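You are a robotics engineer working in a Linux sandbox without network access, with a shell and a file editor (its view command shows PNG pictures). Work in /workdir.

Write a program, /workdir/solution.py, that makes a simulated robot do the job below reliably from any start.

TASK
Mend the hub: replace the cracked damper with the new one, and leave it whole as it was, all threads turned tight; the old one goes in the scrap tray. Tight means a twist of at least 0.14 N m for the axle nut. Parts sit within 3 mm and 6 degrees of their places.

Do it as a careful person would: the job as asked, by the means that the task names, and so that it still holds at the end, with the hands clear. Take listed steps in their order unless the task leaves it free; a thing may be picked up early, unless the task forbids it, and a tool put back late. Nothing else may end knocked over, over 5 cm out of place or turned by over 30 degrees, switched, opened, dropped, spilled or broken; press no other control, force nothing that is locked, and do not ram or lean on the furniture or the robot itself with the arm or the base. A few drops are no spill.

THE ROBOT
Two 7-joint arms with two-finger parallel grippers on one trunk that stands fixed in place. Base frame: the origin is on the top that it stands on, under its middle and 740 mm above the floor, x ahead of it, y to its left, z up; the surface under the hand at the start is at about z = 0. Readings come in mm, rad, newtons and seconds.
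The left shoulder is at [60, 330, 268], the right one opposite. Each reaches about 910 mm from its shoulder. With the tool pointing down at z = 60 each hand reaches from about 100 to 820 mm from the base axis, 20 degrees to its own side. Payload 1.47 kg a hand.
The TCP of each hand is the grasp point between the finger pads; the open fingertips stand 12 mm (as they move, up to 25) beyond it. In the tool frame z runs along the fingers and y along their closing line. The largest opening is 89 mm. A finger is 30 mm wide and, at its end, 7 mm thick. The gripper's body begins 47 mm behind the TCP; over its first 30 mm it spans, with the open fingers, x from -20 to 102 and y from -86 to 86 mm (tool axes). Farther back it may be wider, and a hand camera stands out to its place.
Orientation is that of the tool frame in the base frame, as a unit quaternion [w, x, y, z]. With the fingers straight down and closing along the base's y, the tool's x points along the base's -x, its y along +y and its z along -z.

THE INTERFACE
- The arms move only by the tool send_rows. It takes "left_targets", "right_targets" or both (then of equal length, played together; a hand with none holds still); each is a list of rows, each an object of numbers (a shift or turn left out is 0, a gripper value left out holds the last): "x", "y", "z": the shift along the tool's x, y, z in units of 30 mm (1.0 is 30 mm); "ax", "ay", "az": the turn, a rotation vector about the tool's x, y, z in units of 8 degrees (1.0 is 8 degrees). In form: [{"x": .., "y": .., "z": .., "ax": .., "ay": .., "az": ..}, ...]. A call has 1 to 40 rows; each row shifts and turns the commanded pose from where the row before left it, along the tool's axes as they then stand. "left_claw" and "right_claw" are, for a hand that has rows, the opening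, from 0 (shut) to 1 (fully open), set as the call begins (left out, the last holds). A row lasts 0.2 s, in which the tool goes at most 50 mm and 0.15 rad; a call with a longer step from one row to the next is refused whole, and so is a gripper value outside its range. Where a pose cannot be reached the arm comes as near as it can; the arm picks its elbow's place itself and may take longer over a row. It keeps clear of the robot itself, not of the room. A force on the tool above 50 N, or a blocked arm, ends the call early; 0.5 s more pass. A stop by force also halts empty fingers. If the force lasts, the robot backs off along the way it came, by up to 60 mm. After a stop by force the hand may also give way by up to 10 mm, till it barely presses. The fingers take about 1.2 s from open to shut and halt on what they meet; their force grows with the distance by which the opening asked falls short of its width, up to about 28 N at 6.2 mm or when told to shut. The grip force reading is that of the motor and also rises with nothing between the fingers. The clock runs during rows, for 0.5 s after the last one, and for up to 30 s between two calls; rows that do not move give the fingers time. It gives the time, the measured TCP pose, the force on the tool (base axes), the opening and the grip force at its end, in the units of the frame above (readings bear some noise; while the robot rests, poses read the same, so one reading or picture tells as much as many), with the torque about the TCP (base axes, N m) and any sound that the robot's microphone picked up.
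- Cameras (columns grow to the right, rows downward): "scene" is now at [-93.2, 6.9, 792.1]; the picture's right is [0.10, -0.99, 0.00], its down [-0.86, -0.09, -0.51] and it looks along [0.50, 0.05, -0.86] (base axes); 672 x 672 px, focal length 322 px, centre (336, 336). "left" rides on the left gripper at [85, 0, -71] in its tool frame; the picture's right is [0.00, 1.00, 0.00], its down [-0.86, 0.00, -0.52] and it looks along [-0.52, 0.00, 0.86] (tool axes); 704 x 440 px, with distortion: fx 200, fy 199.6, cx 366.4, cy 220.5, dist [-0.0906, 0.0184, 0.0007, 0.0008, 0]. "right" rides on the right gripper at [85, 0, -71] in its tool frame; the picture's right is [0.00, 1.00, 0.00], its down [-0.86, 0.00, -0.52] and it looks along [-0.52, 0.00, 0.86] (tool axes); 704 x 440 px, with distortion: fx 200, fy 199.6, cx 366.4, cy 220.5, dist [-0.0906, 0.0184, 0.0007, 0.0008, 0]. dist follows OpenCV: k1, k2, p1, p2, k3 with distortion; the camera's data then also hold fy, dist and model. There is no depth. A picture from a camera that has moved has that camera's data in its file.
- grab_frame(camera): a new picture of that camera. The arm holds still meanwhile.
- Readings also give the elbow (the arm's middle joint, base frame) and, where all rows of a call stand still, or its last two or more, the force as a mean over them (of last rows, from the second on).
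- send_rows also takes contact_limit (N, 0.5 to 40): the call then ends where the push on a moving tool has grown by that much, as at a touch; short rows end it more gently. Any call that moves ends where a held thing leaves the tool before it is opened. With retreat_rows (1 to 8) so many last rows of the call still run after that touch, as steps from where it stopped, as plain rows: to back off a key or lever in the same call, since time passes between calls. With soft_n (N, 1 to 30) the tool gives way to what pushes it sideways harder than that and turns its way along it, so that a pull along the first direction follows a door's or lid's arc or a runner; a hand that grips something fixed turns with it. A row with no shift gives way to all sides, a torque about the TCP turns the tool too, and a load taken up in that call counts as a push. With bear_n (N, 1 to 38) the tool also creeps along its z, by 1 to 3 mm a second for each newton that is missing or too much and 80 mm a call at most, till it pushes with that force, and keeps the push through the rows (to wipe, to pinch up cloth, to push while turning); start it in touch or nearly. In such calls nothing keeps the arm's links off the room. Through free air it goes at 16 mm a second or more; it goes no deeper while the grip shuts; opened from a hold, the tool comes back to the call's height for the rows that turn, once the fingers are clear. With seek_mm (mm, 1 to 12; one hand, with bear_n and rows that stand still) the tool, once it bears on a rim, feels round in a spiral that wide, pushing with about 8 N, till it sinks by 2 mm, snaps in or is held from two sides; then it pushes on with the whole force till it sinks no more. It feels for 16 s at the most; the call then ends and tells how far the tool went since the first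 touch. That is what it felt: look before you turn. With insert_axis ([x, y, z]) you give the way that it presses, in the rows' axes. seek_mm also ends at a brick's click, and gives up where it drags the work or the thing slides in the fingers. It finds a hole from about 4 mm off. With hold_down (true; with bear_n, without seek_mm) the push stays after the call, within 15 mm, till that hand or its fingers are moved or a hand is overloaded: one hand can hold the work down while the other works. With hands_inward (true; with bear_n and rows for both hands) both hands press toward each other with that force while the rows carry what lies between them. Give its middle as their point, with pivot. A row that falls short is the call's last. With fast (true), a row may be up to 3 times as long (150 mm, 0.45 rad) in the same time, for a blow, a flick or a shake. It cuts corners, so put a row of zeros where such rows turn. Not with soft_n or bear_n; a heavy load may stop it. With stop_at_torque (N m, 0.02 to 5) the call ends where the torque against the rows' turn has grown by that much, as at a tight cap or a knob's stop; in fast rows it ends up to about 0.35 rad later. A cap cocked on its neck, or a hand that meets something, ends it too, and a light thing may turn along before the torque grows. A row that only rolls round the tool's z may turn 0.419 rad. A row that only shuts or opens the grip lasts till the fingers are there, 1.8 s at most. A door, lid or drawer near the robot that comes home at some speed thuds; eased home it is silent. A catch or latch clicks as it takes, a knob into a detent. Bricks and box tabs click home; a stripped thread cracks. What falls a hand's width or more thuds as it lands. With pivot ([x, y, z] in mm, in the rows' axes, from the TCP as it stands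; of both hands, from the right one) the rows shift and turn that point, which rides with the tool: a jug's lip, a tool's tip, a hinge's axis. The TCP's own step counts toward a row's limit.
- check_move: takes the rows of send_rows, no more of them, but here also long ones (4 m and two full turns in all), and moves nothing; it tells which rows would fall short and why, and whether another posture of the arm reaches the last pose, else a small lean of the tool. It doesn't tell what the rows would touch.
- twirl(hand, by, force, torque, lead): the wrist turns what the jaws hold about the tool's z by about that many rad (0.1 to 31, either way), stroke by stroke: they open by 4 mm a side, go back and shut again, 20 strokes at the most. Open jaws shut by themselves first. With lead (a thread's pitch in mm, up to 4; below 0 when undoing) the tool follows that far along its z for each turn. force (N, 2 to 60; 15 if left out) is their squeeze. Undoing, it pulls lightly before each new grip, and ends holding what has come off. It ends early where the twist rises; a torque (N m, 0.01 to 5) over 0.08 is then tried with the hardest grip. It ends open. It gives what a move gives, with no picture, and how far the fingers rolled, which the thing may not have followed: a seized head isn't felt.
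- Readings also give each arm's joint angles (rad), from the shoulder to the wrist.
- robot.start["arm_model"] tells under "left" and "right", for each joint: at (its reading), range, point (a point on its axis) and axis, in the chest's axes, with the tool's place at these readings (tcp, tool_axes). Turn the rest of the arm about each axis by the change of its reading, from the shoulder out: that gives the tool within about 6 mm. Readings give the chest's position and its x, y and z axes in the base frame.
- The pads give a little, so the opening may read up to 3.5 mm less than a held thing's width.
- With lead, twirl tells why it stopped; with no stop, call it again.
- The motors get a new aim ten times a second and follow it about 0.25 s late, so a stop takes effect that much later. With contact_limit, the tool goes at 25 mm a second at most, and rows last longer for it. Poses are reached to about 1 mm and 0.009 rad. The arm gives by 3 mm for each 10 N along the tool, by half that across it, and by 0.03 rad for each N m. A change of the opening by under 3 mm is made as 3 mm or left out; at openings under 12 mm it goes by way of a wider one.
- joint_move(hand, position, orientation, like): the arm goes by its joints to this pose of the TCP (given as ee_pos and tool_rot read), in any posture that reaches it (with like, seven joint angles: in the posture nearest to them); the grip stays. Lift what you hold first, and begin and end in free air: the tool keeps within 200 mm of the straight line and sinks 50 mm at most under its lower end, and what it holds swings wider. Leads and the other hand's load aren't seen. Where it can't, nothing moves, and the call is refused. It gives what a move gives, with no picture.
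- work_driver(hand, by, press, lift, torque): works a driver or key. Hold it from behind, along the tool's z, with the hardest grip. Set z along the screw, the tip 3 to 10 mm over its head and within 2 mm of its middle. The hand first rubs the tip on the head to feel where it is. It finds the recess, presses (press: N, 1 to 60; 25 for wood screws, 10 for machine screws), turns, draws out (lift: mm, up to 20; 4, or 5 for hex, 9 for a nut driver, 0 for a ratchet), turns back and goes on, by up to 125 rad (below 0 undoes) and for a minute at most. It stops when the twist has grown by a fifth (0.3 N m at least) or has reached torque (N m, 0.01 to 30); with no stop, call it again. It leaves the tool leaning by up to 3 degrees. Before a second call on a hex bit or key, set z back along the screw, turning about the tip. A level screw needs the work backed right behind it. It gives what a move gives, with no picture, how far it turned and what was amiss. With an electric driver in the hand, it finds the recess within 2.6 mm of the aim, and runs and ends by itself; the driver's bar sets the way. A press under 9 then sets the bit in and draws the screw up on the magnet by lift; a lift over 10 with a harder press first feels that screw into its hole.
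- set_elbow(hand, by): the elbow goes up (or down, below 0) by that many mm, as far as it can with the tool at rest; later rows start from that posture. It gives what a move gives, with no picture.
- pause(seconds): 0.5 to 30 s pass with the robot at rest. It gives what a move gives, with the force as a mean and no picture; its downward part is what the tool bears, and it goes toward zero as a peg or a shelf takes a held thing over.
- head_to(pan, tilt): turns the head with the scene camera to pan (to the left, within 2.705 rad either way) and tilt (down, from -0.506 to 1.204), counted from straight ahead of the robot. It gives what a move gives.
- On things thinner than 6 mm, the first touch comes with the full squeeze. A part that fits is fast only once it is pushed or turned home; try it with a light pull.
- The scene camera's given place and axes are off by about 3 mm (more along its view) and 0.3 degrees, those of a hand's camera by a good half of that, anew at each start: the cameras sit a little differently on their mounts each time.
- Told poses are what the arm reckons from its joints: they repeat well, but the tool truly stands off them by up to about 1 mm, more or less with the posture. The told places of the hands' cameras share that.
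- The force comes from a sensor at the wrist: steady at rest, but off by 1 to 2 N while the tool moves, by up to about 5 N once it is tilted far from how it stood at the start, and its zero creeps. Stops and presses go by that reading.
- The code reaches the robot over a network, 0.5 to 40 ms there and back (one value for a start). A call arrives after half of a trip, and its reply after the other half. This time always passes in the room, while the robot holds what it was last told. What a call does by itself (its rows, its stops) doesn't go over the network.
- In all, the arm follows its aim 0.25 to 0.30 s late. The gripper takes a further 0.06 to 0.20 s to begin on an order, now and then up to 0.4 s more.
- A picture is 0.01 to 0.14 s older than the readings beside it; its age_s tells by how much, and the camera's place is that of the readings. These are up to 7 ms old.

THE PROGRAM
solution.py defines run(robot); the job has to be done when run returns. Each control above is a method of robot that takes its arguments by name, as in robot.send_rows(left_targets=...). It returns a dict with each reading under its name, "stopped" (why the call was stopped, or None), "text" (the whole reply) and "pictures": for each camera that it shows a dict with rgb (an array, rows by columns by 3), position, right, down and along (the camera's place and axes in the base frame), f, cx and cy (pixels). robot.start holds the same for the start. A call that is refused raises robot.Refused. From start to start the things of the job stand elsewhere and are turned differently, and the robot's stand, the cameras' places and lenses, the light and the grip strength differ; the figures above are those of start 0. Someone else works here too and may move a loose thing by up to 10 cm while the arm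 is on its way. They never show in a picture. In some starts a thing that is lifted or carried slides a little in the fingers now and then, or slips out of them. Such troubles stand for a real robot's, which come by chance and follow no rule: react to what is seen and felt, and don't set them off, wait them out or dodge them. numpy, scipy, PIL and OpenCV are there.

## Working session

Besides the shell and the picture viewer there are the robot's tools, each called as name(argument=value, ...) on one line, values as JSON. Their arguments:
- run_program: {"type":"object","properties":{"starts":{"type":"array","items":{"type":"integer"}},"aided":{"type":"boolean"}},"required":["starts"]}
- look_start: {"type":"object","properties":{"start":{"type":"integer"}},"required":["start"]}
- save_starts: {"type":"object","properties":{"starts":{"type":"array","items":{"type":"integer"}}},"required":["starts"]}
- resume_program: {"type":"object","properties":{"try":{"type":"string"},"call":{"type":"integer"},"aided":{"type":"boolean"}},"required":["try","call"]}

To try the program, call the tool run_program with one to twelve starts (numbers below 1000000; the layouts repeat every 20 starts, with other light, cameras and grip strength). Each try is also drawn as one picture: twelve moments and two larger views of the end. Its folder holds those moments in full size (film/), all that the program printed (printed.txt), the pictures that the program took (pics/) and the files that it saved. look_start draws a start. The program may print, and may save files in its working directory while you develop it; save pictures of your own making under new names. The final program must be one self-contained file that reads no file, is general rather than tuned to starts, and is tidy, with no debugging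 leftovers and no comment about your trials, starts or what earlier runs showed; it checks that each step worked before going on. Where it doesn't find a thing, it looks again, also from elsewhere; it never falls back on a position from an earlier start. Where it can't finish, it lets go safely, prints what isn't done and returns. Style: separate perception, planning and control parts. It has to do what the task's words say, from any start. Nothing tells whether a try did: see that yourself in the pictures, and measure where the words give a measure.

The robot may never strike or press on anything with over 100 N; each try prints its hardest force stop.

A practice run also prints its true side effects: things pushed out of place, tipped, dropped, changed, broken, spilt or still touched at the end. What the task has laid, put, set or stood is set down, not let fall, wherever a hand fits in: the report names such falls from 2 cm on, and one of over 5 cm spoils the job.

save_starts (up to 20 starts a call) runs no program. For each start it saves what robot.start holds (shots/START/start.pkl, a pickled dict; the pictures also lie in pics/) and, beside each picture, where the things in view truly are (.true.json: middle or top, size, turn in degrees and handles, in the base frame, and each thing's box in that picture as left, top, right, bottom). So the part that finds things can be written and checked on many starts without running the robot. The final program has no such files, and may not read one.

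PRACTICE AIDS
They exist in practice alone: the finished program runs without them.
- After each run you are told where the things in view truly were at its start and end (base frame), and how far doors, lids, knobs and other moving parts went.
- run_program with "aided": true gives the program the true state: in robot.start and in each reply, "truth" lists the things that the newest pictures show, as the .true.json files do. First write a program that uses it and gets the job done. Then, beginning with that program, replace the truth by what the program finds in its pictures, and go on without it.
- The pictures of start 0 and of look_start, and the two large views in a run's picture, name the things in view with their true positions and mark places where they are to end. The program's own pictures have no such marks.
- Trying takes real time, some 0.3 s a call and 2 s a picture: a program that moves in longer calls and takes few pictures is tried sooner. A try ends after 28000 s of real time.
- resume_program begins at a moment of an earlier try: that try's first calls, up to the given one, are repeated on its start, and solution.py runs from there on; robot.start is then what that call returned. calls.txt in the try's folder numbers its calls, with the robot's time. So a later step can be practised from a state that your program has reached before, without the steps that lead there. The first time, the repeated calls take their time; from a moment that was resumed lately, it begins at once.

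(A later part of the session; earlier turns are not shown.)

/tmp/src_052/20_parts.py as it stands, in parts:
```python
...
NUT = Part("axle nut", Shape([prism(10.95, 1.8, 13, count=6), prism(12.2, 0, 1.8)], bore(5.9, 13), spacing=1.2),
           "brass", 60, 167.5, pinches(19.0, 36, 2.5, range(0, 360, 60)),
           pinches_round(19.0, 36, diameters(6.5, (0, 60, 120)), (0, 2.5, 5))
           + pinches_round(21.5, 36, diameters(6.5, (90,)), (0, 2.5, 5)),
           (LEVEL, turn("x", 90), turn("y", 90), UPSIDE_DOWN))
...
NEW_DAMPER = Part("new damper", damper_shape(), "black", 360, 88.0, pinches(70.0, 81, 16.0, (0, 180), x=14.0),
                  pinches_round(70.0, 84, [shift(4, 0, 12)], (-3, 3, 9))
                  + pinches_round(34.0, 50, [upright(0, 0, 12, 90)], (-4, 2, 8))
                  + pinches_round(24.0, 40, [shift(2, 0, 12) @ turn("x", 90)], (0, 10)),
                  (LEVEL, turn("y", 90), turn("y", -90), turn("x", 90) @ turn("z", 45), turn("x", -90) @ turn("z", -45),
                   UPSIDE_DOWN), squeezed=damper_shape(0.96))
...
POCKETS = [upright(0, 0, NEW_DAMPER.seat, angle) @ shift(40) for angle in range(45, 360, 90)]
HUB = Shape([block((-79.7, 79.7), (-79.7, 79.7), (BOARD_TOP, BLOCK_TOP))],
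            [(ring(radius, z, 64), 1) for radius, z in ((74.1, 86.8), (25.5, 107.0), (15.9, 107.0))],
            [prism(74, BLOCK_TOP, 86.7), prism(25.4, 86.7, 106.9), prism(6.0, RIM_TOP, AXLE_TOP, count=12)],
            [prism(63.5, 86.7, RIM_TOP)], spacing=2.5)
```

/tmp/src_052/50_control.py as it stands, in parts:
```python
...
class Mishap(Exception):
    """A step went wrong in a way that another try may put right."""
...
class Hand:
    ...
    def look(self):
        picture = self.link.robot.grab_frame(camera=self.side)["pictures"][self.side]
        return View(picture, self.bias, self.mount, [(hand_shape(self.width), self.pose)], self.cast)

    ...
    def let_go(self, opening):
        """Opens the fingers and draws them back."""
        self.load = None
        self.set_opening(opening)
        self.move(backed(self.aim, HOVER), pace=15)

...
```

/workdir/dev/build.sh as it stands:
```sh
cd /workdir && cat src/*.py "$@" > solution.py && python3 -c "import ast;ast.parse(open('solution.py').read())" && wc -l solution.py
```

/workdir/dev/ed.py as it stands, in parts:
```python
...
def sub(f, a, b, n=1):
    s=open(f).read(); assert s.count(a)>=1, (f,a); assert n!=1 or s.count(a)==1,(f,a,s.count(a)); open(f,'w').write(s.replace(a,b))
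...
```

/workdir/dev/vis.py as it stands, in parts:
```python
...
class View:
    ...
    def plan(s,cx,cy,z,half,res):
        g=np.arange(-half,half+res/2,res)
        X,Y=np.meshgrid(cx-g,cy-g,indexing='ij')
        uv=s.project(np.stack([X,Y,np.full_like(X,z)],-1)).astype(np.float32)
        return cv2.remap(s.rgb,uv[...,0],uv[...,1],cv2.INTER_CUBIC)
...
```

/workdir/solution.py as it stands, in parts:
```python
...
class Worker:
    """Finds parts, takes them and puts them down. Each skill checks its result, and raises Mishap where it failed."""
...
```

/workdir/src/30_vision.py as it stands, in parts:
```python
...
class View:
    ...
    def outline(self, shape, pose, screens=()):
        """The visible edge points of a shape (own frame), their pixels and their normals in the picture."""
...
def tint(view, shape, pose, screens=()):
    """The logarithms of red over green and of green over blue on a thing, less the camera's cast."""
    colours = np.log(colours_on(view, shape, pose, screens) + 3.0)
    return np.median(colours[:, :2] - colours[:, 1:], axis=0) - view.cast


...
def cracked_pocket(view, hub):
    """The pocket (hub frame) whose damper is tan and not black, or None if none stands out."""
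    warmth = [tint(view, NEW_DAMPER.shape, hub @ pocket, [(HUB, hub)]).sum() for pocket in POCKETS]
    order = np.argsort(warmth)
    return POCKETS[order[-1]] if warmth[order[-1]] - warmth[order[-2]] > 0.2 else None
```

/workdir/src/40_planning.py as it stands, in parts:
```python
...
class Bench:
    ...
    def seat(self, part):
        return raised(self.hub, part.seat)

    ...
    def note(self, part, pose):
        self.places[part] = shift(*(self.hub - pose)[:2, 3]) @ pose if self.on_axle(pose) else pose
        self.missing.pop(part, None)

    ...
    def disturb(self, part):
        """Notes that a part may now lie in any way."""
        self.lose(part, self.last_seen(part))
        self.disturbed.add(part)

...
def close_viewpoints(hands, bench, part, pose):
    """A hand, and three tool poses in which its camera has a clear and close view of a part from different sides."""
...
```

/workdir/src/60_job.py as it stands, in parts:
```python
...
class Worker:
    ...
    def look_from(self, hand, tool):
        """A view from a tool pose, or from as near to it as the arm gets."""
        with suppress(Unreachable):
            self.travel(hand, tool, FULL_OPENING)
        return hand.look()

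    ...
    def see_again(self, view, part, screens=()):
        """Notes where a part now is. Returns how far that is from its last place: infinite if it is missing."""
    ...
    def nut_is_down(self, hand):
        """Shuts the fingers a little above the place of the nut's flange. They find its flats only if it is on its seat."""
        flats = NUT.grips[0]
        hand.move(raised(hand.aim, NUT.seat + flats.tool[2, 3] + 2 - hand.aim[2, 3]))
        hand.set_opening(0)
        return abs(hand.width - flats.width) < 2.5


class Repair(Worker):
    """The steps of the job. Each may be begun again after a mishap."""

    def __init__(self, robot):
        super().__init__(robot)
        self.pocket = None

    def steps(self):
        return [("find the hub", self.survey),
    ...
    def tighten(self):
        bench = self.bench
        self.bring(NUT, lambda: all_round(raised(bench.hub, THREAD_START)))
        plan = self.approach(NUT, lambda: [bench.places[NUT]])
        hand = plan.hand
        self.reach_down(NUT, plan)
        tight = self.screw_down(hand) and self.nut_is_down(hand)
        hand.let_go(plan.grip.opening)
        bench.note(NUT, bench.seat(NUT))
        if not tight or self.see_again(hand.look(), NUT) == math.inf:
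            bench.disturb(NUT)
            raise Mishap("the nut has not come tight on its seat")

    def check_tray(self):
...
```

View /workdir/pics/m.png

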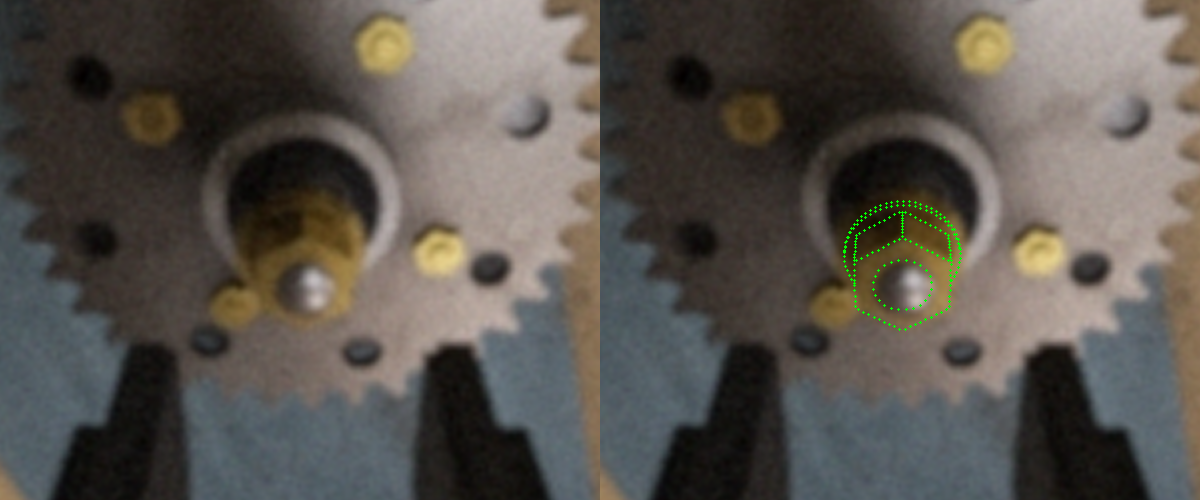

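```bash
cd /workdir; cat src/40_planning.py
```

```text
# ======================================================================================
# Planning
# ======================================================================================

WRIST, WRIST_OFFSET = 250.0, 76.0  # the wrist lies so far behind the TCP, and so far off the tool's axis
UPPER_ARM, FOREARM, ELBOW_RADIUS = 298.0, 351.0, 55.0
LEAST_STRETCH, MOST_STRETCH, MOST_TWIST, MOST_LEAN = 110.0, 635.0, 165.0, 64.0
TURNING_HEIGHT = 250.0            # the hand changes its lean up here, where no two joints of the arm come in line
TOUCH = 1.5                       # fingertips that feel their way down may be planned this far into a surface
EASY = 6.0                        # the cost up to which a plan is taken without looking for another way
PARKING = {NUT: (160, -45), COLLAR: (160, 15), CARRIER: (55, -185)}
SPARE_ROOM = ((140, -130), (150, 60), (130, 150))
CARRIER_LEANING = shift(73, 0, 66) @ turn("y", 60)  # its pose with its teeth on the board and its vanes against the hub


class Obstacle:
    """All the room under some points: their level outline, up to the highest of them."""

    def __init__(self, points, passable=True):
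        self.sides = ConvexHull(points[:, :2]).equations
        self.top = float(points[:, 2].max())
        self.passable = passable

    def distances(self, points):
        return (self.sides[:, :2] @ points[:, :2].T + self.sides[:, 2:]).max(axis=0)

    def gap(self, points):
        """The room left by the points. Height counts fourfold, as the hand feels its way down."""
        return float(np.maximum(self.distances(points), 4 * (points[:, 2] - self.top)).min())


def opposite_shoulder(shoulder):
    """The room that the other arm's shoulder claims while that arm rests."""
    return Obstacle(ring(105, 345, centre=(shoulder[0] + 15, math.copysign(45, shoulder[1]) - shoulder[1])))


class Bench:
    """What is known of the bench: where the hub stands, and where each thing was last seen."""

    def __init__(self, hub, shoulders):
        self.board = self.hub = hub
        self.places = {part: self.seat(part) for part in (NUT, WASHER, COLLAR, CARRIER)}
        self.places[REST] = hub @ REST_PLACE
        self.missing = {TRAY: hub @ shift(70, 280), NEW_DAMPER: hub @ shift(20, 170)}
        self.disturbed, self.fallen = set(), set()
        self.dead_ends = []       # (part, pose) where a part seemed to lie, but could not be got at
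        self.full_pockets = list(POCKETS)
        board, table = block(BOARD_X, BOARD_Y, (BOARD_TOP,)), block((-900, 900), (-900, 900), (0,))
        shirt = block((-150, 300), (BOARD_Y[1] + 50, 700), (90,))
        leaflet = [block((BOARD_X[1] + 10 + top / 3, 500), (-570, -20), (top + 90,)) for top in (0, 90, 180)]
        walls = block((450, 900), (-900, 900), (900,)), block((-900, 900), (-900, -570), (900,))
        self.surroundings = [Obstacle(apply(hub, points)) for points in (board, table, shirt, *leaflet)]
        self.surroundings += [Obstacle(apply(hub, points), passable=False) for points in walls]
        self.surroundings += [Obstacle(ring(radius, top, centre=centre), passable=False) for centre, radius, top
                              in [((10, 0), 55, 600), *((shoulder[:2], 80, 330) for shoulder in shoulders)]]

    def seat(self, part):
        return raised(self.hub, part.seat)

    def seats(self, part):
        """The places on the hub that can hold a part."""
        empty = [self.hub @ pocket for pocket in POCKETS if not any(pocket is full for full in self.full_pockets)]
        return empty if part in (OLD_DAMPER, NEW_DAMPER) else [self.seat(part)]

    def on_axle(self, pose):
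        return apart(pose, self.hub) < 5 and CARRIER.seat - 5 < pose[2, 3] < AXLE_TOP and pose[2, 2] > 0

    def in_pocket(self, pose):
        steps = [np.abs(step_between(self.hub @ pocket, pose)) for pocket in POCKETS]
        return any(step[:3].max() < 3.5 and step[3:].max() < 6 for step in steps)

    def in_tray(self, part):
        corners = apply(inverse(self.places[TRAY]) @ self.places[part], part.shape.corners)
        return (np.abs(corners[:, :2]) < TRAY.shape.corners[:, :2].max(axis=0)).all() and corners[:, 2].min() < TRAY_FLOOR + 6

    def seated(self, pose):
        return self.on_axle(pose) or self.in_pocket(pose)

    @property
    def covered(self):
        return CARRIER in self.places and np.abs(step_between(self.seat(CARRIER), self.places[CARRIER])[:3]).max() < 3

    def move_hub(self, hub):
        self.places.update({part: hub @ inverse(self.hub) @ pose for part, pose in self.places.items() if self.seated(pose)})
        self.hub = hub

    def note(self, part, pose):
        self.places[part] = shift(*(self.hub - pose)[:2, 3]) @ pose if self.on_axle(pose) else pose
        self.missing.pop(part, None)

    def last_seen(self, part):
        return self.places.get(part, self.missing.get(part))

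    def lose(self, part, near):
        self.places.pop(part, None)
        self.missing[part] = near

    def disturb(self, part):
        """Notes that a part may now lie in any way."""
        self.lose(part, self.last_seen(part))
        self.disturbed.add(part)

    def landings(self, part, near):
        """Where a part that was lost near a place may lie: level poses, each with its half width and the attitudes."""
        below = shift(*near[:2, 3], BOARD_TOP)
        top = raised(self.hub, CARRIER.seat + SPROCKET_TOP if self.covered else RIM_TOP + 6)
        return [(below, 230, part.attitudes), (below, 110, part.leanings()), (raised(self.hub, BLOCK_TOP), 90, part.attitudes),
                (top, 60, part.leanings()), (self.seat(part), 45 if part.period == 360 else 10, [LEVEL])]

    def leads(self, part, near, seen):
        """Where to look closely for a lost part: a seat under the place of the loss, then what was seen in the open.

        The carrier may also lean on that side of the hub, where it shows only its edge from above.
        """
        leads = [seat for seat in self.seats(part) if apart(seat, near) < 30]
        leads += [pose for pose in seen
                  if all(obstacle.gap(part.middle(raised(pose, 15))[None]) > -10 for obstacle in self.surroundings)]
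        if part is CARRIER and apart(self.hub, near) < 130:
            leads.append(upright(*self.hub[:3, 3], bearing(self.hub[:3, 3], near)) @ CARRIER_LEANING)
        return leads

    def things(self, without=()):
        """The shape and pose of the hub and of all that lies on and around it."""
        things = [] if HUB in without else [(HUB, self.hub)]
        things += [(NEW_DAMPER.shape, self.hub @ pocket) for pocket in self.full_pockets]
        return things + [(part.shape, pose) for part, pose in self.places.items() if part not in without]

    def obstacles(self, without=()):
        return self.surroundings + [Obstacle(apply(pose, hull.points))
                                    for shape, pose in self.things(without) for hull in shape.hulls]

    def free_spot(self, part, wish, room=25.0):
        """The place on the board nearest to wish (board frame) with that much room round the part."""
        edge = part.radius + 10
        spots = block(*(np.arange(low + edge, high - edge, 5) for low, high in (BOARD_X, BOARD_Y)), (BOARD_TOP,))
        gaps = np.min([obstacle.distances(apply(self.board, spots))
                       for obstacle in self.obstacles([part]) if obstacle.top > BOARD_TOP + 1], axis=0)
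        cost = np.linalg.norm(spots[:, :2] - wish, axis=1) + 30 * np.maximum(part.radius + room - gaps, 0)
        return self.board @ shift(*spots[cost.argmin()])

    def clearance(self, part, pose):
        """How far a part has to rise to come free of a place."""
        if self.on_axle(pose):
            return AXLE_TOP - pose[2, 3]
        return 25.0 if apply(pose, part.shape.corners)[:, 2].min() > BOARD_TOP + 2 else 5.0


def all_round(pose, step=30):
    """The pose turned about the vertical in steps."""
    return [spun(pose, angle) for angle in range(0, 360, step)]


def gap_between(part, first, second):
    """How far a part has moved or turned from one pose to the other, in mm."""
    turned = np.radians(step_between(first, second)[3:]) * (25, 25, min(part.radius, 30) / 2)
    return max(np.linalg.norm(part.middle(first) - part.middle(second)), np.linalg.norm(turned))


def bearing(shoulder, pose):
    return math.degrees(math.atan2(pose[1, 3] - shoulder[1], pose[0, 3] - shoulder[0]))


def arm_stretch(shoulder, tool):
    """How far the end of the forearm lies from the shoulder, across the tool's axis and back along it."""
    x, y, z = (shoulder - tool[:3, 3]) @ tool[:3, :3]
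    return max(math.hypot(x, y) - WRIST_OFFSET, 1.0), z + WRIST


def elbow_reach(ahead, above):
    """How far from the shoulder the elbow may swing out when the forearm ends so far ahead of it and above it."""
    stretch = math.hypot(ahead, above)
    spread = np.clip((UPPER_ARM ** 2 + stretch ** 2 - FOREARM ** 2) / (2 * UPPER_ARM * stretch), -1, 1)
    return max(-UPPER_ARM * math.cos(math.atan2(above, ahead) + math.acos(spread)), 0) + ELBOW_RADIUS


def awkwardness(hand, tool, widths, obstacles):
    """How tight a tool pose is for the arm and among the obstacles; infinite if it cannot be had.

    Poses like one that has failed before count as tighter.
    """
    wrist, lean = backed(tool, WRIST), 180 - tilt(tool)
    reach = float(np.linalg.norm(wrist[:2, 3] - hand.shoulder[:2]))
    ahead, above = arm_stretch(hand.shoulder, tool)
    stretch, twist = math.hypot(ahead, above), abs(wrap(heading(tool) - bearing(hand.shoulder, wrist)))
    lifted = math.hypot(*arm_stretch(hand.shoulder, raised(tool, TURNING_HEIGHT - tool[2, 3])))
    margins = [(MOST_STRETCH - max(stretch, lifted)) / 4, (min(stretch, reach) - LEAST_STRETCH) / 5,
               (MOST_TWIST - twist) / 2, 2 * (MOST_LEAN - lean)]
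    if min(margins) <= 0:
        return math.inf
    elbow = hand.shoulder + (0, math.copysign(elbow_reach(ahead, above), hand.shoulder[1]), 150)
    points = np.vstack([elbow, *(apply(tool, hand_points(width)) for width in widths)])
    for obstacle in [hand.neighbour, *obstacles]:
        margins.append(obstacle.gap(points))
        if margins[-1] <= 0:
            return math.inf
    setbacks = sum(apart(tool, pose) < 50 and np.trace(tool[:3, :3].T @ pose[:3, :3]) > 2.8 for pose in hand.setbacks)
    return float(np.exp(-np.array(margins) / 6).sum()) + twist / 3000 + reach / 5000 + lean / 100 + 3 * setbacks


@dataclass
class Plan:
    """Which hand takes a part with which grip, and a function that lists where the part may go."""
    hand: "Hand"
    grip: Grip
    goals: callable
    cost: float
    handed_on: bool = False       # whether the other hand takes it over on the way


def easiest_goal(hand, grip, tool, held, goals, obstacles):
    """The cost and pose of the easiest goal for a part that is held like this by a hand now at tool."""
    def cost(goal):
        end = raised(goal, TOUCH + grip.slack) @ inverse(held)
        return (awkwardness(hand, end, (grip.width, grip.opening), obstacles)
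                + abs(wrap(heading(end) - heading(tool))) / 3000)

    return min(((cost(goal), goal) for goal in goals), key=lambda entry: entry[0])


def plan_carry(hands, grips, start, goals, obstacles):
    """The easiest plan by which to take a part from start to one of the poses that goals() lists, or None."""
    beginnings = [(grip.drawback + awkwardness(hand, raised(start, TOUCH) @ grip.tool, (grip.width, grip.opening), obstacles),
                   hand, grip) for hand in hands for grip in grips]
    best, poses = Plan(None, None, goals, math.inf), goals()
    for first, hand, grip in sorted(beginnings, key=lambda entry: entry[0]):
        if first < best.cost:
            cost = first + easiest_goal(hand, grip, start @ grip.tool, inverse(grip.tool), poses, obstacles)[0]
            best = min(best, Plan(hand, grip, goals, cost), key=lambda plan: plan.cost)
    return best if best.hand else None


def spare_places(bench, part, *attitudes):
    """A function that lists poses in these attitudes on free parts of the board.

    A part on its side is laid lengthwise on the board, where a hand has room to lean over either end.
    """
    def places():
        spots = [bench.free_spot(part, wish, min(50, 90 - part.radius)) for wish in SPARE_ROOM]
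        return [pose for spot, attitude in product(spots, attitudes) for pose in all_round(spot @ part.resting(attitude))
                if abs(pose[:3, 2] @ bench.board[:3, 0]) < 0.3]

    return places


def plan_turn_over(hands, bench, part, goals):
    """A plan in which one hand takes a part by its underside and hands it on to the other, or None.

    If that hand cannot reach the goals, it sets the part on its seat.
    """
    start, obstacles = bench.places[part], bench.obstacles([part])
    plan = plan_carry(hands, part.underside_grips, start, lambda: [start], obstacles)
    if plan is None:
        return None
    direct = plan_carry([hand for hand in hands if hand is not plan.hand], part.grips, bench.seat(part), goals, obstacles)
    return replace(plan, goals=goals if direct else lambda: all_round(bench.seat(part), part.period), handed_on=True)


def meeting_pose(hand):
    """The pose, high up before the robot, in which a hand holds out a part sideways to the other hand."""
    outward = math.copysign(1.0, hand.shoulder[1])
    return hand_down(hand.shoulder[0] + 310, 20 * outward, 330, 0) @ turn("x", -90 * outward)


def plan_relay(hands, bench, part):
    """A plan that moves an awkwardly lying part to a free place, or None.

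    It is turned as nearly upright as one grip allows. If none can turn it with ease, it goes to where one can.
    """
    start, grips, obstacles = bench.places[part], part.grips + part.spare_grips, bench.obstacles([part])
    rank = np.argmax(part.likeness(start))

    def righting(pose):
        plans = (plan_carry(hands, grips, pose, spare_places(bench, part, attitude), obstacles) for attitude in part.attitudes[:rank])
        return next(filter(None, plans), None)

    def moving():
        places = [pose for pose in spare_places(bench, part, part.attitudes[rank])() if rank == 0 or righting(pose)]
        return plan_carry(hands, grips, start, lambda: places, obstacles) if places else None

    plan = righting(start)
    if plan and plan.cost < EASY:
        return plan
    return min(filter(None, (plan, moving())), key=lambda plan: plan.cost, default=None)


def plan_drag(hands, bench, part):
    """For a part that is hemmed in: a hand, and the poses between which a corner of its shut fingertips draws it out. Or None."""
    def on_corner(place, lean, flip):
        tool = place @ turn("y", lean) @ hand_down(0, 0, 0, flip)
        points = apply(tool, hand_points(0))
        return shift(*place[:3, 3] - points[points[:, 2].argmin()]) @ tool

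    pose, obstacles, strokes = bench.places[part], bench.obstacles([part]), []
    heights = apply(pose, part.shape.corners)[:, 2]
    walls = [obstacle for obstacle in obstacles if obstacle.top > heights.min() + 3]
    for direction in ALL_ROUND:
        way = [upright(*part.middle(pose)[:2], heights.max(), direction) @ shift(x) for x in (0, 15, 30, 45)]
        if all(wall.distances(np.array(way)[1:, :3, 3]).min() > 0.8 * part.radius for wall in walls):
            for lean, flip in product((25, 35, 45), range(45, 360, 90)):
                stroke = [on_corner(place, lean, flip) for place in (way[0], way[-1])]
                strokes += [(sum(awkwardness(hand, tool, [0], obstacles) for tool in stroke), hand, stroke) for hand in hands]
    cost, hand, stroke = min(strokes, key=lambda entry: entry[0], default=(math.inf, None, None))
    return (hand, *stroke) if cost < math.inf else None


def viewpoint(hands, target, height, back, obstacles):
    """The easiest hand and tool pose that look down on a place, from higher up if need be."""
    views = [(hand, hand_down(*target[:2, 3], height + extra, direction) @ shift(-back - extra), extra)
             for hand in hands for direction in ALL_ROUND for extra in (0, 70, 140)]
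    return min(views, key=lambda view: view[2] + awkwardness(view[0], view[1], [FULL_OPENING], obstacles))[:2]


def close_viewpoints(hands, bench, part, pose):
    """A hand, and three tool poses in which its camera has a clear and close view of a part from different sides."""
    middle, obstacles = part.middle(pose), bench.obstacles()
    lowest = apply(pose, part.shape.corners)[:, 2].max() + 40 + part.radius / 2

    def clear(tool):
        return not any(shape.hides(apply(inverse(place) @ tool, CAMERA), apply(inverse(place), [middle + (0, 0, 10)]), 0).any()
                       for shape, place in bench.things() if not bench.on_axle(pose))

    tools = [(extra / 60, hand_down(*middle[:2], lowest + extra, direction)) for direction in ALL_ROUND for extra in (0, 40, 80, 130, 190)]
    tools = [(cost + 20 * (not clear(tool)), tool) for cost, tool in tools]
    choices = []
    for hand in hands:
        rated, chosen = [(cost + awkwardness(hand, tool, [FULL_OPENING], obstacles), tool) for cost, tool in tools], []
        for _ in range(3):
            chosen.append(min(rated, key=lambda entry: entry[0]))
            rated = [(cost + 4 * max(tool[:2, 0] @ chosen[-1][1][:2, 0] + 0.3, 0) ** 2, tool) for cost, tool in rated]
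        choices.append((sum(cost for cost, _ in chosen), hand, [tool for cost, tool in chosen if cost < math.inf]))
    return min(choices, key=lambda entry: entry[0])[1:]


def route(hand, goal, points, obstacles):
    """Legs of tool poses up, across and down to the goal that keep the points (tool frame) over the obstacles.

    The hand turns the way round that keeps its last joint within its range.
    """
    start = hand.aim
    swing = wrap(bearing(hand.shoulder, backed(goal, WRIST)) - bearing(hand.shoulder, backed(start, WRIST)))
    spin = wrap(hand.twist + heading(goal) - heading(start) - swing) - hand.twist + swing
    leans = [step_between(hand_down(*pose[:3, 3], heading(pose)), pose) for pose in (start, goal)]

    def between(share, height):
        return (hand_down(*(start[:2, 3] + share * (goal[:2, 3] - start[:2, 3])), height, heading(start) + share * spin)
                @ small_move((1 - share) * leans[0] + share * leans[1]))

    swept = np.vstack([apply(between(share, 0.0), points) for share in np.linspace(0, 1, 25)])
    height = max(BOARD_TOP + 25 - swept[:, 2].min(), TURNING_HEIGHT * (np.abs(leans[0] - leans[1]).max() > 15))
    for obstacle in obstacles:
        near = obstacle.distances(swept) < 15
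        if obstacle.passable and near.any():
            height = max(height, obstacle.top + 15 - swept[near, 2].min())
    first, last = max(start[2, 3], height), max(goal[2, 3], height)
    shares = np.linspace(0, 1, math.ceil(max(abs(spin) / 150, np.linalg.norm(leans) / 20)) + 2)[1:]
    return [between(0, first)], [between(share, first + share * (last - first)) for share in shares], [goal]
```

```bash
cd /workdir; cat src/50_control.py; cat src/20_parts.py
```

```text
# ======================================================================================
# Control
# ======================================================================================

HOVER = 45.0
OUT_OF_REACH = "out of reach"


class Mishap(Exception):
    """A step went wrong in a way that another try may put right."""


class Unreachable(Mishap):
    """An arm has stopped short of a pose that it cannot take."""


class Slip(Mishap):
    """A part has left the fingers."""

    def __init__(self, part, pose):
        super().__init__(f"the {part.name} slipped out of the fingers")
        self.part, self.pose = part, pose


class Stuck(Exception):
    """The job cannot go on."""


class Link:
    """The robot, with its newest readings."""

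    def __init__(self, robot):
        self.robot = robot
        self.readings = dict(robot.start)

    def call(self, control, **arguments):
        """Runs a control, and returns why it stopped or None."""
        try:
            self.readings.update(getattr(self.robot, control)(**arguments))
        except self.robot.Refused as refusal:
            raise Mishap(f"the robot refused a call: {refusal}") from refusal
        return self.readings["stopped"] or (OUT_OF_REACH if OUT_OF_REACH in self.readings["text"] else None)


@dataclass
class Load:
    """A part in the fingers, with its pose in the tool frame."""
    part: Part
    grip: Grip
    pose: np.ndarray


def rows_between(start, goal, pace):
    """The rows of a straight move in steps of at most pace."""
    way, rotation = np.split(step_between(start, goal), 2)
    count = math.ceil(max(np.linalg.norm(way) / pace, np.linalg.norm(rotation) / 8.0) - 1e-3)
    steps = [small_move([0, 0, 0, *rotation * k / count])[:3, :3].T @ way / count for k in range(count)]
    return [dict(zip(("x", "y", "z", "ax", "ay", "az"), np.r_[step / 30.0, rotation / count / 8.0].tolist()))
            for step in steps]


class Hand:
    """One arm with its gripper and camera."""

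    def __init__(self, link, side):
        self.link, self.side = link, side
        model = link.readings["arm_model"][side]
        self.shoulder = np.add(model["point"][0], link.readings["chest position"])
        self.neighbour = opposite_shoulder(self.shoulder)
        self.roll_sense = -np.sign(np.dot(model["axis"][6], model["tool_axes"][2]))
        self.bias, self.mount, self.cast = np.eye(4), np.eye(4), np.zeros(2)
        self.load, self.setbacks = None, []
        self.aim = self.pose

    def reading(self, name):
        return np.array(self.link.readings[f"{self.side}_{name}"], float)

    @property
    def pose(self):
        pose = shift(*self.reading("ee_pos"))
        pose[:3, :3] = Rotation.from_quat(np.roll(self.reading("tool_rot"), -1)).as_matrix()
        return self.bias @ pose

    @property
    def width(self):
        return float(self.reading("gripper_width"))

    @property
    def twist(self):
        """How far the last joint has turned the hand to the left, seen from above."""
        return self.roll_sense * math.degrees(self.reading("joint angles")[6])

    @property
    def rest_pose(self):
        outward = np.sign(self.shoulder[1])
        return hand_down(self.shoulder[0] + 250, self.shoulder[1] + 130 * outward, 330, 0)

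    def correct(self, bias, mount, cast):
        self.aim = bias @ inverse(self.bias) @ self.aim
        self.bias, self.mount, self.cast = bias, mount, cast

    def look(self):
        picture = self.link.robot.grab_frame(camera=self.side)["pictures"][self.side]
        return View(picture, self.bias, self.mount, [(hand_shape(self.width), self.pose)], self.cast)

    def send(self, rows, opening=None, **options):
        if opening is not None:
            options[f"{self.side}_claw"] = min(opening / FULL_OPENING, 1.0)
        stopped = self.link.call("send_rows", **{f"{self.side}_targets": rows}, **options)
        if self.load and (self.width < 0.7 * self.load.grip.width or "left the tool" in (stopped or "")):
            load, self.load, self.aim = self.load, None, self.pose
            self.set_opening(load.grip.opening)
            raise Slip(load.part, self.pose @ load.pose)
        return stopped

    def move(self, *legs, pace=45.0, opening=None, **options):
        """Goes through each leg's poses, with a halt after each leg. With a contact limit a touch may end the move."""
        rows, goal = [], self.aim
        for leg in legs:
            before = len(rows)
            for pose in leg if isinstance(leg, list) else [leg]:
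                rows, goal = rows + rows_between(goal, pose, pace), pose
            rows += [{}] * (len(rows) > before)
        rows, stopped = rows[:-1] or [{}], None
        while rows and not stopped:
            rows, stopped = rows[40:], self.send(rows[:40], opening, **options)
        error, feeling = step_between(goal, self.pose), "contact_limit" in options
        arrived = not stopped and (feeling or np.abs(error).max() < 6)
        self.aim = goal @ small_move(0.25 * error) if arrived else self.pose
        if stopped == OUT_OF_REACH or not (arrived or feeling):
            self.setbacks.append(goal)
            trouble = Unreachable if stopped == OUT_OF_REACH else Mishap
            raise trouble(f"the {self.side} hand did not get to its goal: {stopped or 'it fell short'}")

    def set_opening(self, opening):
        self.send([{}], opening)

    def let_go(self, opening):
        """Opens the fingers and draws them back."""
        self.load = None
        self.set_opening(opening)
        self.move(backed(self.aim, HOVER), pace=15)

    def raise_elbow(self, beyond=120):
        """Brings an elbow that has swung so far outward back up, clear of the room."""
        if abs(self.reading("elbow")[1]) > abs(self.shoulder[1]) + beyond:
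            self.link.call("set_elbow", hand=self.side, by=200)
            self.aim = self.pose

    def unwind(self):
        """If shoulder or wrist have twisted far round, takes the plainest posture again.

        It begins high up, where the upper arm stands upright and the shoulder can turn under it.
        """
        if np.abs(self.reading("joint angles")[[2, 4]]).max() > (2.3 if self.load else 1.5):
            with suppress(Unreachable):
                self.move(raised(self.aim, max(380 - self.aim[2, 3], 0)))
            if self.pose[2, 3] > TURNING_HEIGHT:
                place = self.shoulder + (380, -math.copysign(280, self.shoulder[1]), 130)
                with suppress(Unreachable):
                    self.move(shift(*place - self.aim[:3, 3]) @ self.aim)
                with suppress(Mishap):
                    self.link.call("joint_move", hand=self.side, position=(self.shoulder + (300, 0, 130)).tolist(),
                                   orientation=[0, 1, 0, 0], like=[0, -0.6, 0, 2.1, 0, 1.6, 0])
                self.aim = self.pose

    def seek(self, force, width):
        """Presses the held part on, feeling round for its fit. Returns how far it sank."""
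        height = self.pose[2, 3]
        self.send([{}] * 3, bear_n=force, seek_mm=width)
        self.aim = self.pose
        return height - self.pose[2, 3]

    def twirl(self, by, torque):
        stopped = self.link.call("twirl", hand=self.side, by=by, force=30, torque=torque,
                                 lead=math.copysign(THREAD_PITCH, by))
        self.aim = self.pose
        return stopped or ""


SPROCKET_TOP, PLATE_BOTTOM = 38.7, 20.5
LEVEL, UPSIDE_DOWN = np.eye(4), turn("x", 180)


def polar(radius, angle):
    return radius * math.cos(math.radians(angle)), radius * math.sin(math.radians(angle))


def bore(radius, height):
    return [(ring(radius, height, 24), 1), (ring(radius, 0.0, 24), -1)]


def carrier_shape(whole=True):
    """The sprocket with a boss and bolts on top, and a plate with a spigot and vanes beneath. Or only what is round of that."""
    top, bottom, plate = SPROCKET_TOP, SPROCKET_TOP - 6, PLATE_BOTTOM
    solids = [np.vstack([ring(23.85, top, 64), ring(23.2, 53.0, 64)]), prism(13.0, 14.0, plate)]
    marks = [(ring(radius, 55.0, count), 1) for radius, count in ((18.3, 48), (10.9, 32), (6.3, 20))]
    marks += [(ring(67.0, plate, 64), -1), (ring(6.5, 14.0, 20), -1)]
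    plain = [prism(76.0, bottom, top), prism(67.0, plate, top), prism(18.3, top, 55.0)]
    if whole:
        teeth = [polar(radius, 10 * tooth + angle) for tooth in range(36)
                 for angle, radius in ((-1.5, 69.4), (1.5, 69.4), (4.3, 76.0), (5.7, 76.0))]
        vane = np.vstack([block((31.3, 53.7), (-half, half), (z,)) for half, z in ((3.0, 0.0), (4.7, plate))])
        marks += [(np.array([(x, y, z) for x, y in teeth]), facing) for z, facing in ((top, 1), (bottom, -1))]
        marks += [(ring(6.45, top, 12, polar(56.9, angle)), 1) for angle in range(0, 360, 45)]
        solids += [prism(6.2, top, top + 5.5, count=6, centre=polar(40.4, angle)) for angle in range(45, 360, 90)]
        solids += [apply(turn("z", angle), vane) for angle in range(0, 360, 90)]
    return Shape(solids, marks, plain, spacing=2.5 if whole else 1.5)


def damper_shape(squeeze=1.0):
    """Two rubber blocks and the bridge that joins them. The origin lies 40 mm out from the axle, along x."""
    def layer(side, z, inset):
        outer, inner, gap, slot = 57.0 - inset, 26.4 + inset, 5.5 + inset, 2.6 + inset / 2
        arc = np.linspace(math.asin(slot / outer), math.pi / 4 - math.asin(gap / outer), 5)
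        ends = (math.asin(slot / inner), math.pi / 4 - math.asin(gap / inner))
        return [(radius * math.cos(angle) - 40, side * squeeze * radius * math.sin(angle), z)
                for radius, angles in ((outer, arc), (inner, ends)) for angle in angles]

    blocks = [np.array([point for z, inset in ((0, 1.4), (4, 0), (21, 0), (24, 1.4)) for point in layer(side, z, inset)])
              for side in (1, -1)]
    return Shape([*blocks, block((-6.3, 8.9), (-3.35, 3.35), (19, 24))])


def tray_shape():
    walls = [block((-70, 70), (side * 46, side * 50), (0, 28)) for side in (1, -1)]
    walls += [block((side * 66, side * 70), (-46, 46), (0, 28)) for side in (1, -1)]
    return Shape([*walls, block((-66, 66), (-46, 46), (0, 4))], spacing=4.0)


FULL_OPENING, CAMERA = 89.0, (85.0, 0.0, -71.0)
SLACK = 12.0


def finger_reach(width):
    """How far the fingertips stand beyond the TCP at this opening."""
    return math.sqrt(60.0 ** 2 - ((width - 14) / 2) ** 2) - 34.8


def hand_down(x, y, z, direction):
    """The tool pose with the fingers straight down and the camera standing out in this direction."""
    return upright(x, y, z, direction) @ turn("x", 180)


def finger_points(width, side, profile):
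    """Corners of one finger in the tool frame, from (back from the tip, out from the pad) pairs."""
    return np.array([(x, side * (width / 2 + out), finger_reach(width) - back)
                     for back, out in profile for x in (-15, 0, 15)])


def hand_shape(width):
    """What of the hand stands in its own camera's way."""
    profiles = (((0, 0), (0, 7), (18, 11), (48, 0), (48, 11)), ((42, 0), (40, 17), (80, 42), (90, 0)))
    fingers = [finger_points(width, side, profile) for side in (1, -1) for profile in profiles]
    return Shape(plain=[*fingers, block((-40, 15), (-58, 58), (-120, -44))])


@lru_cache(maxsize=64)
def hand_points(width):
    """Points on the outside of fingers, body, camera and wrist, in the tool frame."""
    backs = np.arange(0, 88, 5)
    profile = [(0, 0), *zip(backs, np.interp(backs, (0, 18, 30, 42, 55, 68, 85), (7, 11, 11, 18, 25, 35, 42)))]
    return np.vstack([finger_points(width, 1, profile), finger_points(width, -1, profile),
                      block((-22, 0, 22), np.linspace(-45, 45, 7), (-47,)),
                      block((-40, 40), (-40, -20, 0, 20, 40), (-80,)),
                      block(np.linspace(30, 104, 7), (-16, 0, 16), (-68,)),
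                      *(ring(50, -back, 8) for back in range(120, 300, 40))])


@dataclass(frozen=True, eq=False)
class Grip:
    """A way to hold a part."""
    tool: np.ndarray              # the tool's pose in the part's frame
    width: float
    opening: float                # with which the fingers come in
    drawback: float = 0.0
    slack: float = 0.0            # how far above its place the part may be let go, for the fingertips' sake
    feel: float = 0.0             # how much farther the fingertips go, to touch what the part lies on


def pinches(width, opening, tips, directions, x=0.0, asides=(0,), leans=(0,), drawback=0.0, feel=0.0):
    """Grips from above, with the fingertips at the given height in the part's frame."""
    return tuple(Grip(hand_down(x, 0, tips, direction) @ turn("y", lean) @ shift(aside, 0, -finger_reach(width)), width, opening,
                      drawback + abs(aside) / 10, feel=feel) for direction, aside, lean in product(directions, asides, leans))


def pinches_round(width, opening, frames, depths):
    """Grips that close along the y of a frame and come from all round it, the tips so deep past its origin."""
    ways = [frame @ turn("y", angle) @ turn("z", flip) for frame in frames for angle in range(0, 360, 15) for flip in (0, 180)]
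    return tuple(Grip(way @ shift(aside, 0, depth - finger_reach(width)), width, opening,
                      1 + (max(depths) - depth) / 5 + abs(aside) / 20, slack=SLACK)
                 for way in ways for depth in depths for aside in (-7, 0, 7))


def diameters(height, angles):
    return [upright(0, 0, height, angle) for angle in angles]


@dataclass(frozen=True, eq=False)
class Part:
    """A thing on the bench. Its origin is the middle of its underside."""
    name: str
    shape: Shape
    colour: str
    period: float                 # the turn after which it looks the same; 0 if it is round
    seat: float = 0.0             # the height of its underside on the whole hub
    grips: tuple = ()             # the grips with which it can be fitted
    spare_grips: tuple = ()       # further grips, for where it lies awkwardly
    attitudes: tuple = (LEVEL,)   # the ways in which it can rest, from upright to the farthest from that
    underside_grips: tuple = ()   # grips from which the other hand can take it over, to turn it upright
    weight: float = 0.0
    squeezed: Shape = None        # its shape in the fingers, if it is soft
    core: Shape = None            # its round features, if it is first sought by these alone

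    @property
    def height(self):
        return float(self.shape.corners[:, 2].max())

    @property
    def radius(self):
        return float(np.linalg.norm(self.shape.corners[:, :2], axis=1).max())

    def middle(self, pose):
        return apply(pose, (0.0, 0.0, self.height / 2))

    def likeness(self, pose):
        """How near a pose comes to each of the attitudes, from -1 to 1."""
        return [attitude[2, :3] @ pose[2, :3] for attitude in self.attitudes]

    def twins(self, pose):
        """The poses in which it looks just as in this one. A round part also looks the same end for end."""
        ends = [pose] if self.period else [pose, pose @ shift(z=self.height) @ UPSIDE_DOWN]
        return [end @ turn("z", angle) for end in ends for angle in range(0, 360, self.period or 2)]

    def plainest(self, pose):
        """The twin of a pose that is nearest to an attitude."""
        return max(self.twins(pose), key=lambda twin: max(self.likeness(twin)))

    def nearest(self, pose, other):
        """The twin of a pose that is turned least from another pose."""
        return max(self.twins(pose), key=lambda twin: np.sum(twin[:3, :3] * other[:3, :3]))

    def leanings(self):
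        """Attitudes some 30 degrees apart that cover the ways in which it may lean."""
        slopes = range(0, round(max(60, *map(tilt, self.attitudes))) + 1, 30)
        counts = [1 if self.core else max(1, round(math.sin(math.radians(slope)) * self.period / 30)) for slope in slopes]
        return [turn("y", slope) @ turn("z", self.period * k / count) for slope, count in zip(slopes, counts) for k in range(count)]

    def resting(self, attitude):
        """Its pose when it lies on the level z = 0 in this attitude, its middle over the origin."""
        return shift(*-self.middle(attitude)[:2], -apply(attitude, self.shape.corners)[:, 2].min()) @ attitude


ALL_ROUND = range(0, 360, 30)
NUT = Part("axle nut", Shape([prism(10.95, 1.8, 13, count=6), prism(12.2, 0, 1.8)], bore(5.9, 13), spacing=1.2),
           "brass", 60, 167.5, pinches(19.0, 36, 2.5, range(0, 360, 60)),
           pinches_round(19.0, 36, diameters(6.5, (0, 60, 120)), (0, 2.5, 5))
           + pinches_round(21.5, 36, diameters(6.5, (90,)), (0, 2.5, 5)),
           (LEVEL, turn("x", 90), turn("y", 90), UPSIDE_DOWN))
WASHER = Part("washer", Shape([prism(13.95, 0, 2.5, count=48)], bore(6.7, 2.5), spacing=1.2), "brass", 0, 165.0,
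              pinches(28.0, 40, -4.0, ALL_ROUND)
              + pinches(28.0, 35, -0.5, ALL_ROUND, asides=(-7, 0, 7), drawback=2.0, feel=1.5))
COLLAR = Part("collar", Shape([prism(10.9, 0, 18, count=40)], bore(6.8, 18), spacing=1.2),
              "steel", 0, 147.0, pinches(22.0, 38, 4.0, ALL_ROUND),
              pinches_round(22.0, 36, diameters(9, range(0, 180, 30)), (0, 3, 6)), (LEVEL, turn("y", 90)))
CARRIER = Part("sprocket carrier", carrier_shape(), "steel", 90, 92.0, pinches(47.5, 64, 40.5, range(0, 360, 90)),
               pinches(47.5, 64, 44.0, range(0, 360, 90), leans=(-15, 15), drawback=2.0), (LEVEL, UPSIDE_DOWN),
               tuple(replace(grip, tool=UPSIDE_DOWN @ grip.tool)
                     for grip in pinches(26.0, 34, -PLATE_BOTTOM, range(0, 360, 90), feel=1.5)),
               weight=6.8, core=carrier_shape(whole=False))
NEW_DAMPER = Part("new damper", damper_shape(), "black", 360, 88.0, pinches(70.0, 81, 16.0, (0, 180), x=14.0),
                  pinches_round(70.0, 84, [shift(4, 0, 12)], (-3, 3, 9))
                  + pinches_round(34.0, 50, [upright(0, 0, 12, 90)], (-4, 2, 8))
                  + pinches_round(24.0, 40, [shift(2, 0, 12) @ turn("x", 90)], (0, 10)),
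                  (LEVEL, turn("y", 90), turn("y", -90), turn("x", 90) @ turn("z", 45), turn("x", -90) @ turn("z", -45),
                   UPSIDE_DOWN), squeezed=damper_shape(0.96))
OLD_DAMPER = replace(NEW_DAMPER, name="cracked damper", colour="tan", spare_grips=(),  # scrap may be put down in any way
                     grips=NEW_DAMPER.grips + tuple(replace(grip, drawback=grip.drawback + 5) for grip in NEW_DAMPER.spare_grips))
TRAY = Part("scrap tray", tray_shape(), "red", 180)
REST = Part("washer rest", Shape([block((-25, 25), (-3, 3), (0, 7))]), "tan", 180)

# The hub on its block, and the board. Their frame lies on the bench under the axle, with x away from the robot.
BOARD_TOP, BLOCK_TOP, RIM_TOP, AXLE_TOP = 12.0, 34.5, 103.0, 184.0
BOARD_X, BOARD_Y = (-82.0, 218.0), (-400.0, 400.0)
REST_PLACE = shift(48, -332, BOARD_TOP)
TRAY_FLOOR = 4.0
THREAD_PITCH, THREAD_START = 1.25, 174.5
POCKETS = [upright(0, 0, NEW_DAMPER.seat, angle) @ shift(40) for angle in range(45, 360, 90)]
HUB = Shape([block((-79.7, 79.7), (-79.7, 79.7), (BOARD_TOP, BLOCK_TOP))],
            [(ring(radius, z, 64), 1) for radius, z in ((74.1, 86.8), (25.5, 107.0), (15.9, 107.0))],
            [prism(74, BLOCK_TOP, 86.7), prism(25.4, 86.7, 106.9), prism(6.0, RIM_TOP, AXLE_TOP, count=12)],
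            [prism(63.5, 86.7, RIM_TOP)], spacing=2.5)
```

```bash
cd /workdir; cat > /tmp/e.py <<'EOF'
exec(open('/workdir/dev/ed.py').read())
sub(j,'''        hand.let_go(plan.grip.opening)
        bench.note(NUT, bench.seat(NUT))
        if not tight or self.see_again(hand.look(), NUT) == math.inf:
            bench.disturb(NUT)
            raise Mishap("the nut has not come tight on its seat")
''','''        hand.let_go(plan.grip.opening)
        if not (tight and self.nut_shows_on_seat(hand)):
            raise Mishap("the nut has not come tight on its seat")
''')
sub(j,'''        return abs(hand.width - flats.width) < 2.5
''','''        return abs(hand.width - flats.width) < 2.5

    def nut_shows_on_seat(self, hand):
        """Whether the hand's camera shows the nut on its seat, from where it is or else from another side."""
        bench = self.bench
        for tool in [None, *close_viewpoints([hand], bench, NUT, bench.seat(NUT))[1]]:
            bench.note(NUT, bench.seat(NUT))
            if self.see_again(hand.look() if tool is None else self.look_from(hand, tool), NUT) < math.inf:
                return True
        return False
''')
sub(v,'''    """The pocket (hub frame) whose damper is tan and not black, or None if none stands out."""
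    warmth = [tint(view, NEW_DAMPER.shape, hub @ pocket, [(HUB, hub)]).sum() for pocket in POCKETS]
''','''    """The pocket (hub frame) whose damper is tan and not black, or None if one is hidden or none stands out."""
    shape, screens = NEW_DAMPER.shape, [(HUB, hub)]
    if not all(len(view.outline(shape, hub @ pocket, screens)[0]) for pocket in POCKETS):
        return None
    warmth = [tint(view, shape, hub @ pocket, screens).sum() for pocket in POCKETS]
''')
EOF
python /tmp/e.py; cat /tmp/res.py; grep -n "saved state" runs/053_start97/log.txt | uniq | tail -8; sed -n 1,60p src/10_geometry.py; grep -n "def alike" -A6 src/10_geometry.py
```

```text
RESUME=('046_start16', 96)
186:[376] saved state at call 116 step 8
209:[401] saved state at call 130 step 9
232:[427] saved state at call 144 step 10
256:[449] saved state at call 159 step 11
279:[470] saved state at call 173 step 12
345:[671] saved state at call 217 step 12
346:[671] saved state at call 217 step 12
421:[1074] saved state at call 269 step 13
"""Mend the hub: take it apart, swap the cracked damper for the new one, and build it up again.

Lengths are in mm and forces in N. Angles are in degrees unless a name says otherwise.
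A pose is a 4 x 4 matrix. The file has four parts: models, perception, planning and control.
"""
import math
from contextlib import suppress
from copy import copy
from dataclasses import dataclass, replace
from functools import lru_cache, partial
from itertools import product

import cv2
import numpy as np
from scipy.ndimage import maximum_filter
from scipy.spatial import ConvexHull
from scipy.spatial.transform import Rotation


# ======================================================================================
# Models: frames, and the shapes of the parts
# ======================================================================================

def turn(axis, degrees):
    return small_move(degrees * np.eye(6)[3 + "xyz".index(axis)])


def shift(x=0.0, y=0.0, z=0.0):
    pose = np.eye(4)
    pose[:3, 3] = x, y, z
    return pose


def upright(x, y, z, yaw=0.0):
    return shift(x, y, z) @ turn("z", yaw)


def raised(pose, height):
    return shift(z=height) @ pose


def backed(tool, distance):
    """A tool pose drawn back along its fingers."""
    return tool @ shift(z=-distance)


def spun(pose, angle):
    """A pose turned about the vertical through its origin."""
    return shift(*pose[:3, 3]) @ turn("z", angle) @ shift(*-pose[:3, 3]) @ pose


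def small_move(step):
    """The pose made of a shift step[:3] and a rotation vector step[3:]."""
    pose = shift(*step[:3])
    pose[:3, :3] = cv2.Rodrigues(np.radians(np.asarray(step[3:], float)))[0]
    return pose


def step_between(start, goal):
    """The step that small_move turns into the way from start to goal."""
92:def alike(a, b, within):
93-    """Whether two poses differ by less than so many mm and degrees."""
94-    return np.abs(step_between(a, b)).max() < within
95-
96-
97-def ring(radius, z, count=32, centre=(0.0, 0.0), phase=0.0):
98-    angles = np.radians(phase) + np.arange(count) * 2 * np.pi / count
```

```bash
cd /workdir; echo "RESUME=('053_start97', 173)" > /tmp/res.py; cat >> /tmp/res.py <<'EOF'
_sa0 = Worker.nut_shows_on_seat
def _sa(self, hand):
    global confirm
    c0, n = confirm, [0]
    def c(view, part, seat, screens):
        n[0] += 1; p = c0(view, part, seat, screens)
        return None if n[0] <= 2 else p
    confirm = c
    try: return _sa0(self, hand)
    finally: confirm = c0
Worker.nut_shows_on_seat = _sa
EOF
sh dev/build.sh dev/debug.py /tmp/res.py; python -c "import ast;ast.parse(open('solution.py').read())"
```

```text
1953 solution.py
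```

resume_program(try="053_start97", call=173, aided=true)

```text
start 97: the program ran to its end; ended at 696 s after 48 calls; force stops 0; side effects: none; picture: runs/054_start97/film.png
truly, at the start (base frame, mm): damper middle [306.0, 41.0, 24.0], turned -3.0 degrees; sprocket carrier middle [284.0, -155.0, 119.0], turned -90.0 degrees; axle collar middle [284.0, -155.0, 156.0], turned -90.0 degrees; axle washer middle [284.0, -155.0, 166.0], turned -90.0 degrees; axle nut middle [284.0, -155.0, 174.0], turned -90.0 degrees; scrap tray top [372.0, 175.0, 16.0], turned -90.0 degrees; wheel hub middle [284.0, -155.0, 98.0], turned -90.0 degrees; hub board middle [352.0, -155.0, 10.0], turned -90.0 degrees; scrap tray middle [372.0, 175.0, 26.0], turned -90.0 degrees
truly, at the end (base frame, mm): damper middle [312.0, -127.0, 100.0], turned 45.0 degrees; damper middle [256.0, -127.0, 100.0], turned 135.0 degrees; sprocket carrier middle [284.0, -155.0, 119.0], turned -89.0 degrees; axle collar middle [284.0, -155.0, 156.0], turned -86.0 degrees; axle washer middle [285.0, -155.0, 166.0], turned -89.0 degrees; axle nut middle [284.0, -155.0, 174.0], turned 8.0 degrees; cracked damper middle [371.0, 175.0, 28.0], turned -90.0 degrees; scrap tray top [372.0, 175.0, 16.0], turned -90.0 degrees; blue work t-shirt middle [318.0, 393.0, 43.0], its own corners (two of the hem, then the upper outer ends) [[434.0, 359.0, 2.0], [364.0, 501.0, 2.0], [314.0, 471.0, 9.0], [343.0, 351.0, 1.0]], the middle of its top edge [251.0, 497.0, 5.0], 12% lying open; hub leaflet middle [621.0, -483.0, 133.0], turned -88.0 degrees; red bullet plug middle [152.0, 616.0, 6.0], turned -180.0 degrees; wheel hub middle [284.0, -155.0, 98.0], turned -90.0 degrees; scrap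 tray middle [372.0, 175.0, 26.0], turned -90.0 degrees; hub board middle [352.0, -155.0, 10.0], turned -90.0 degrees
```

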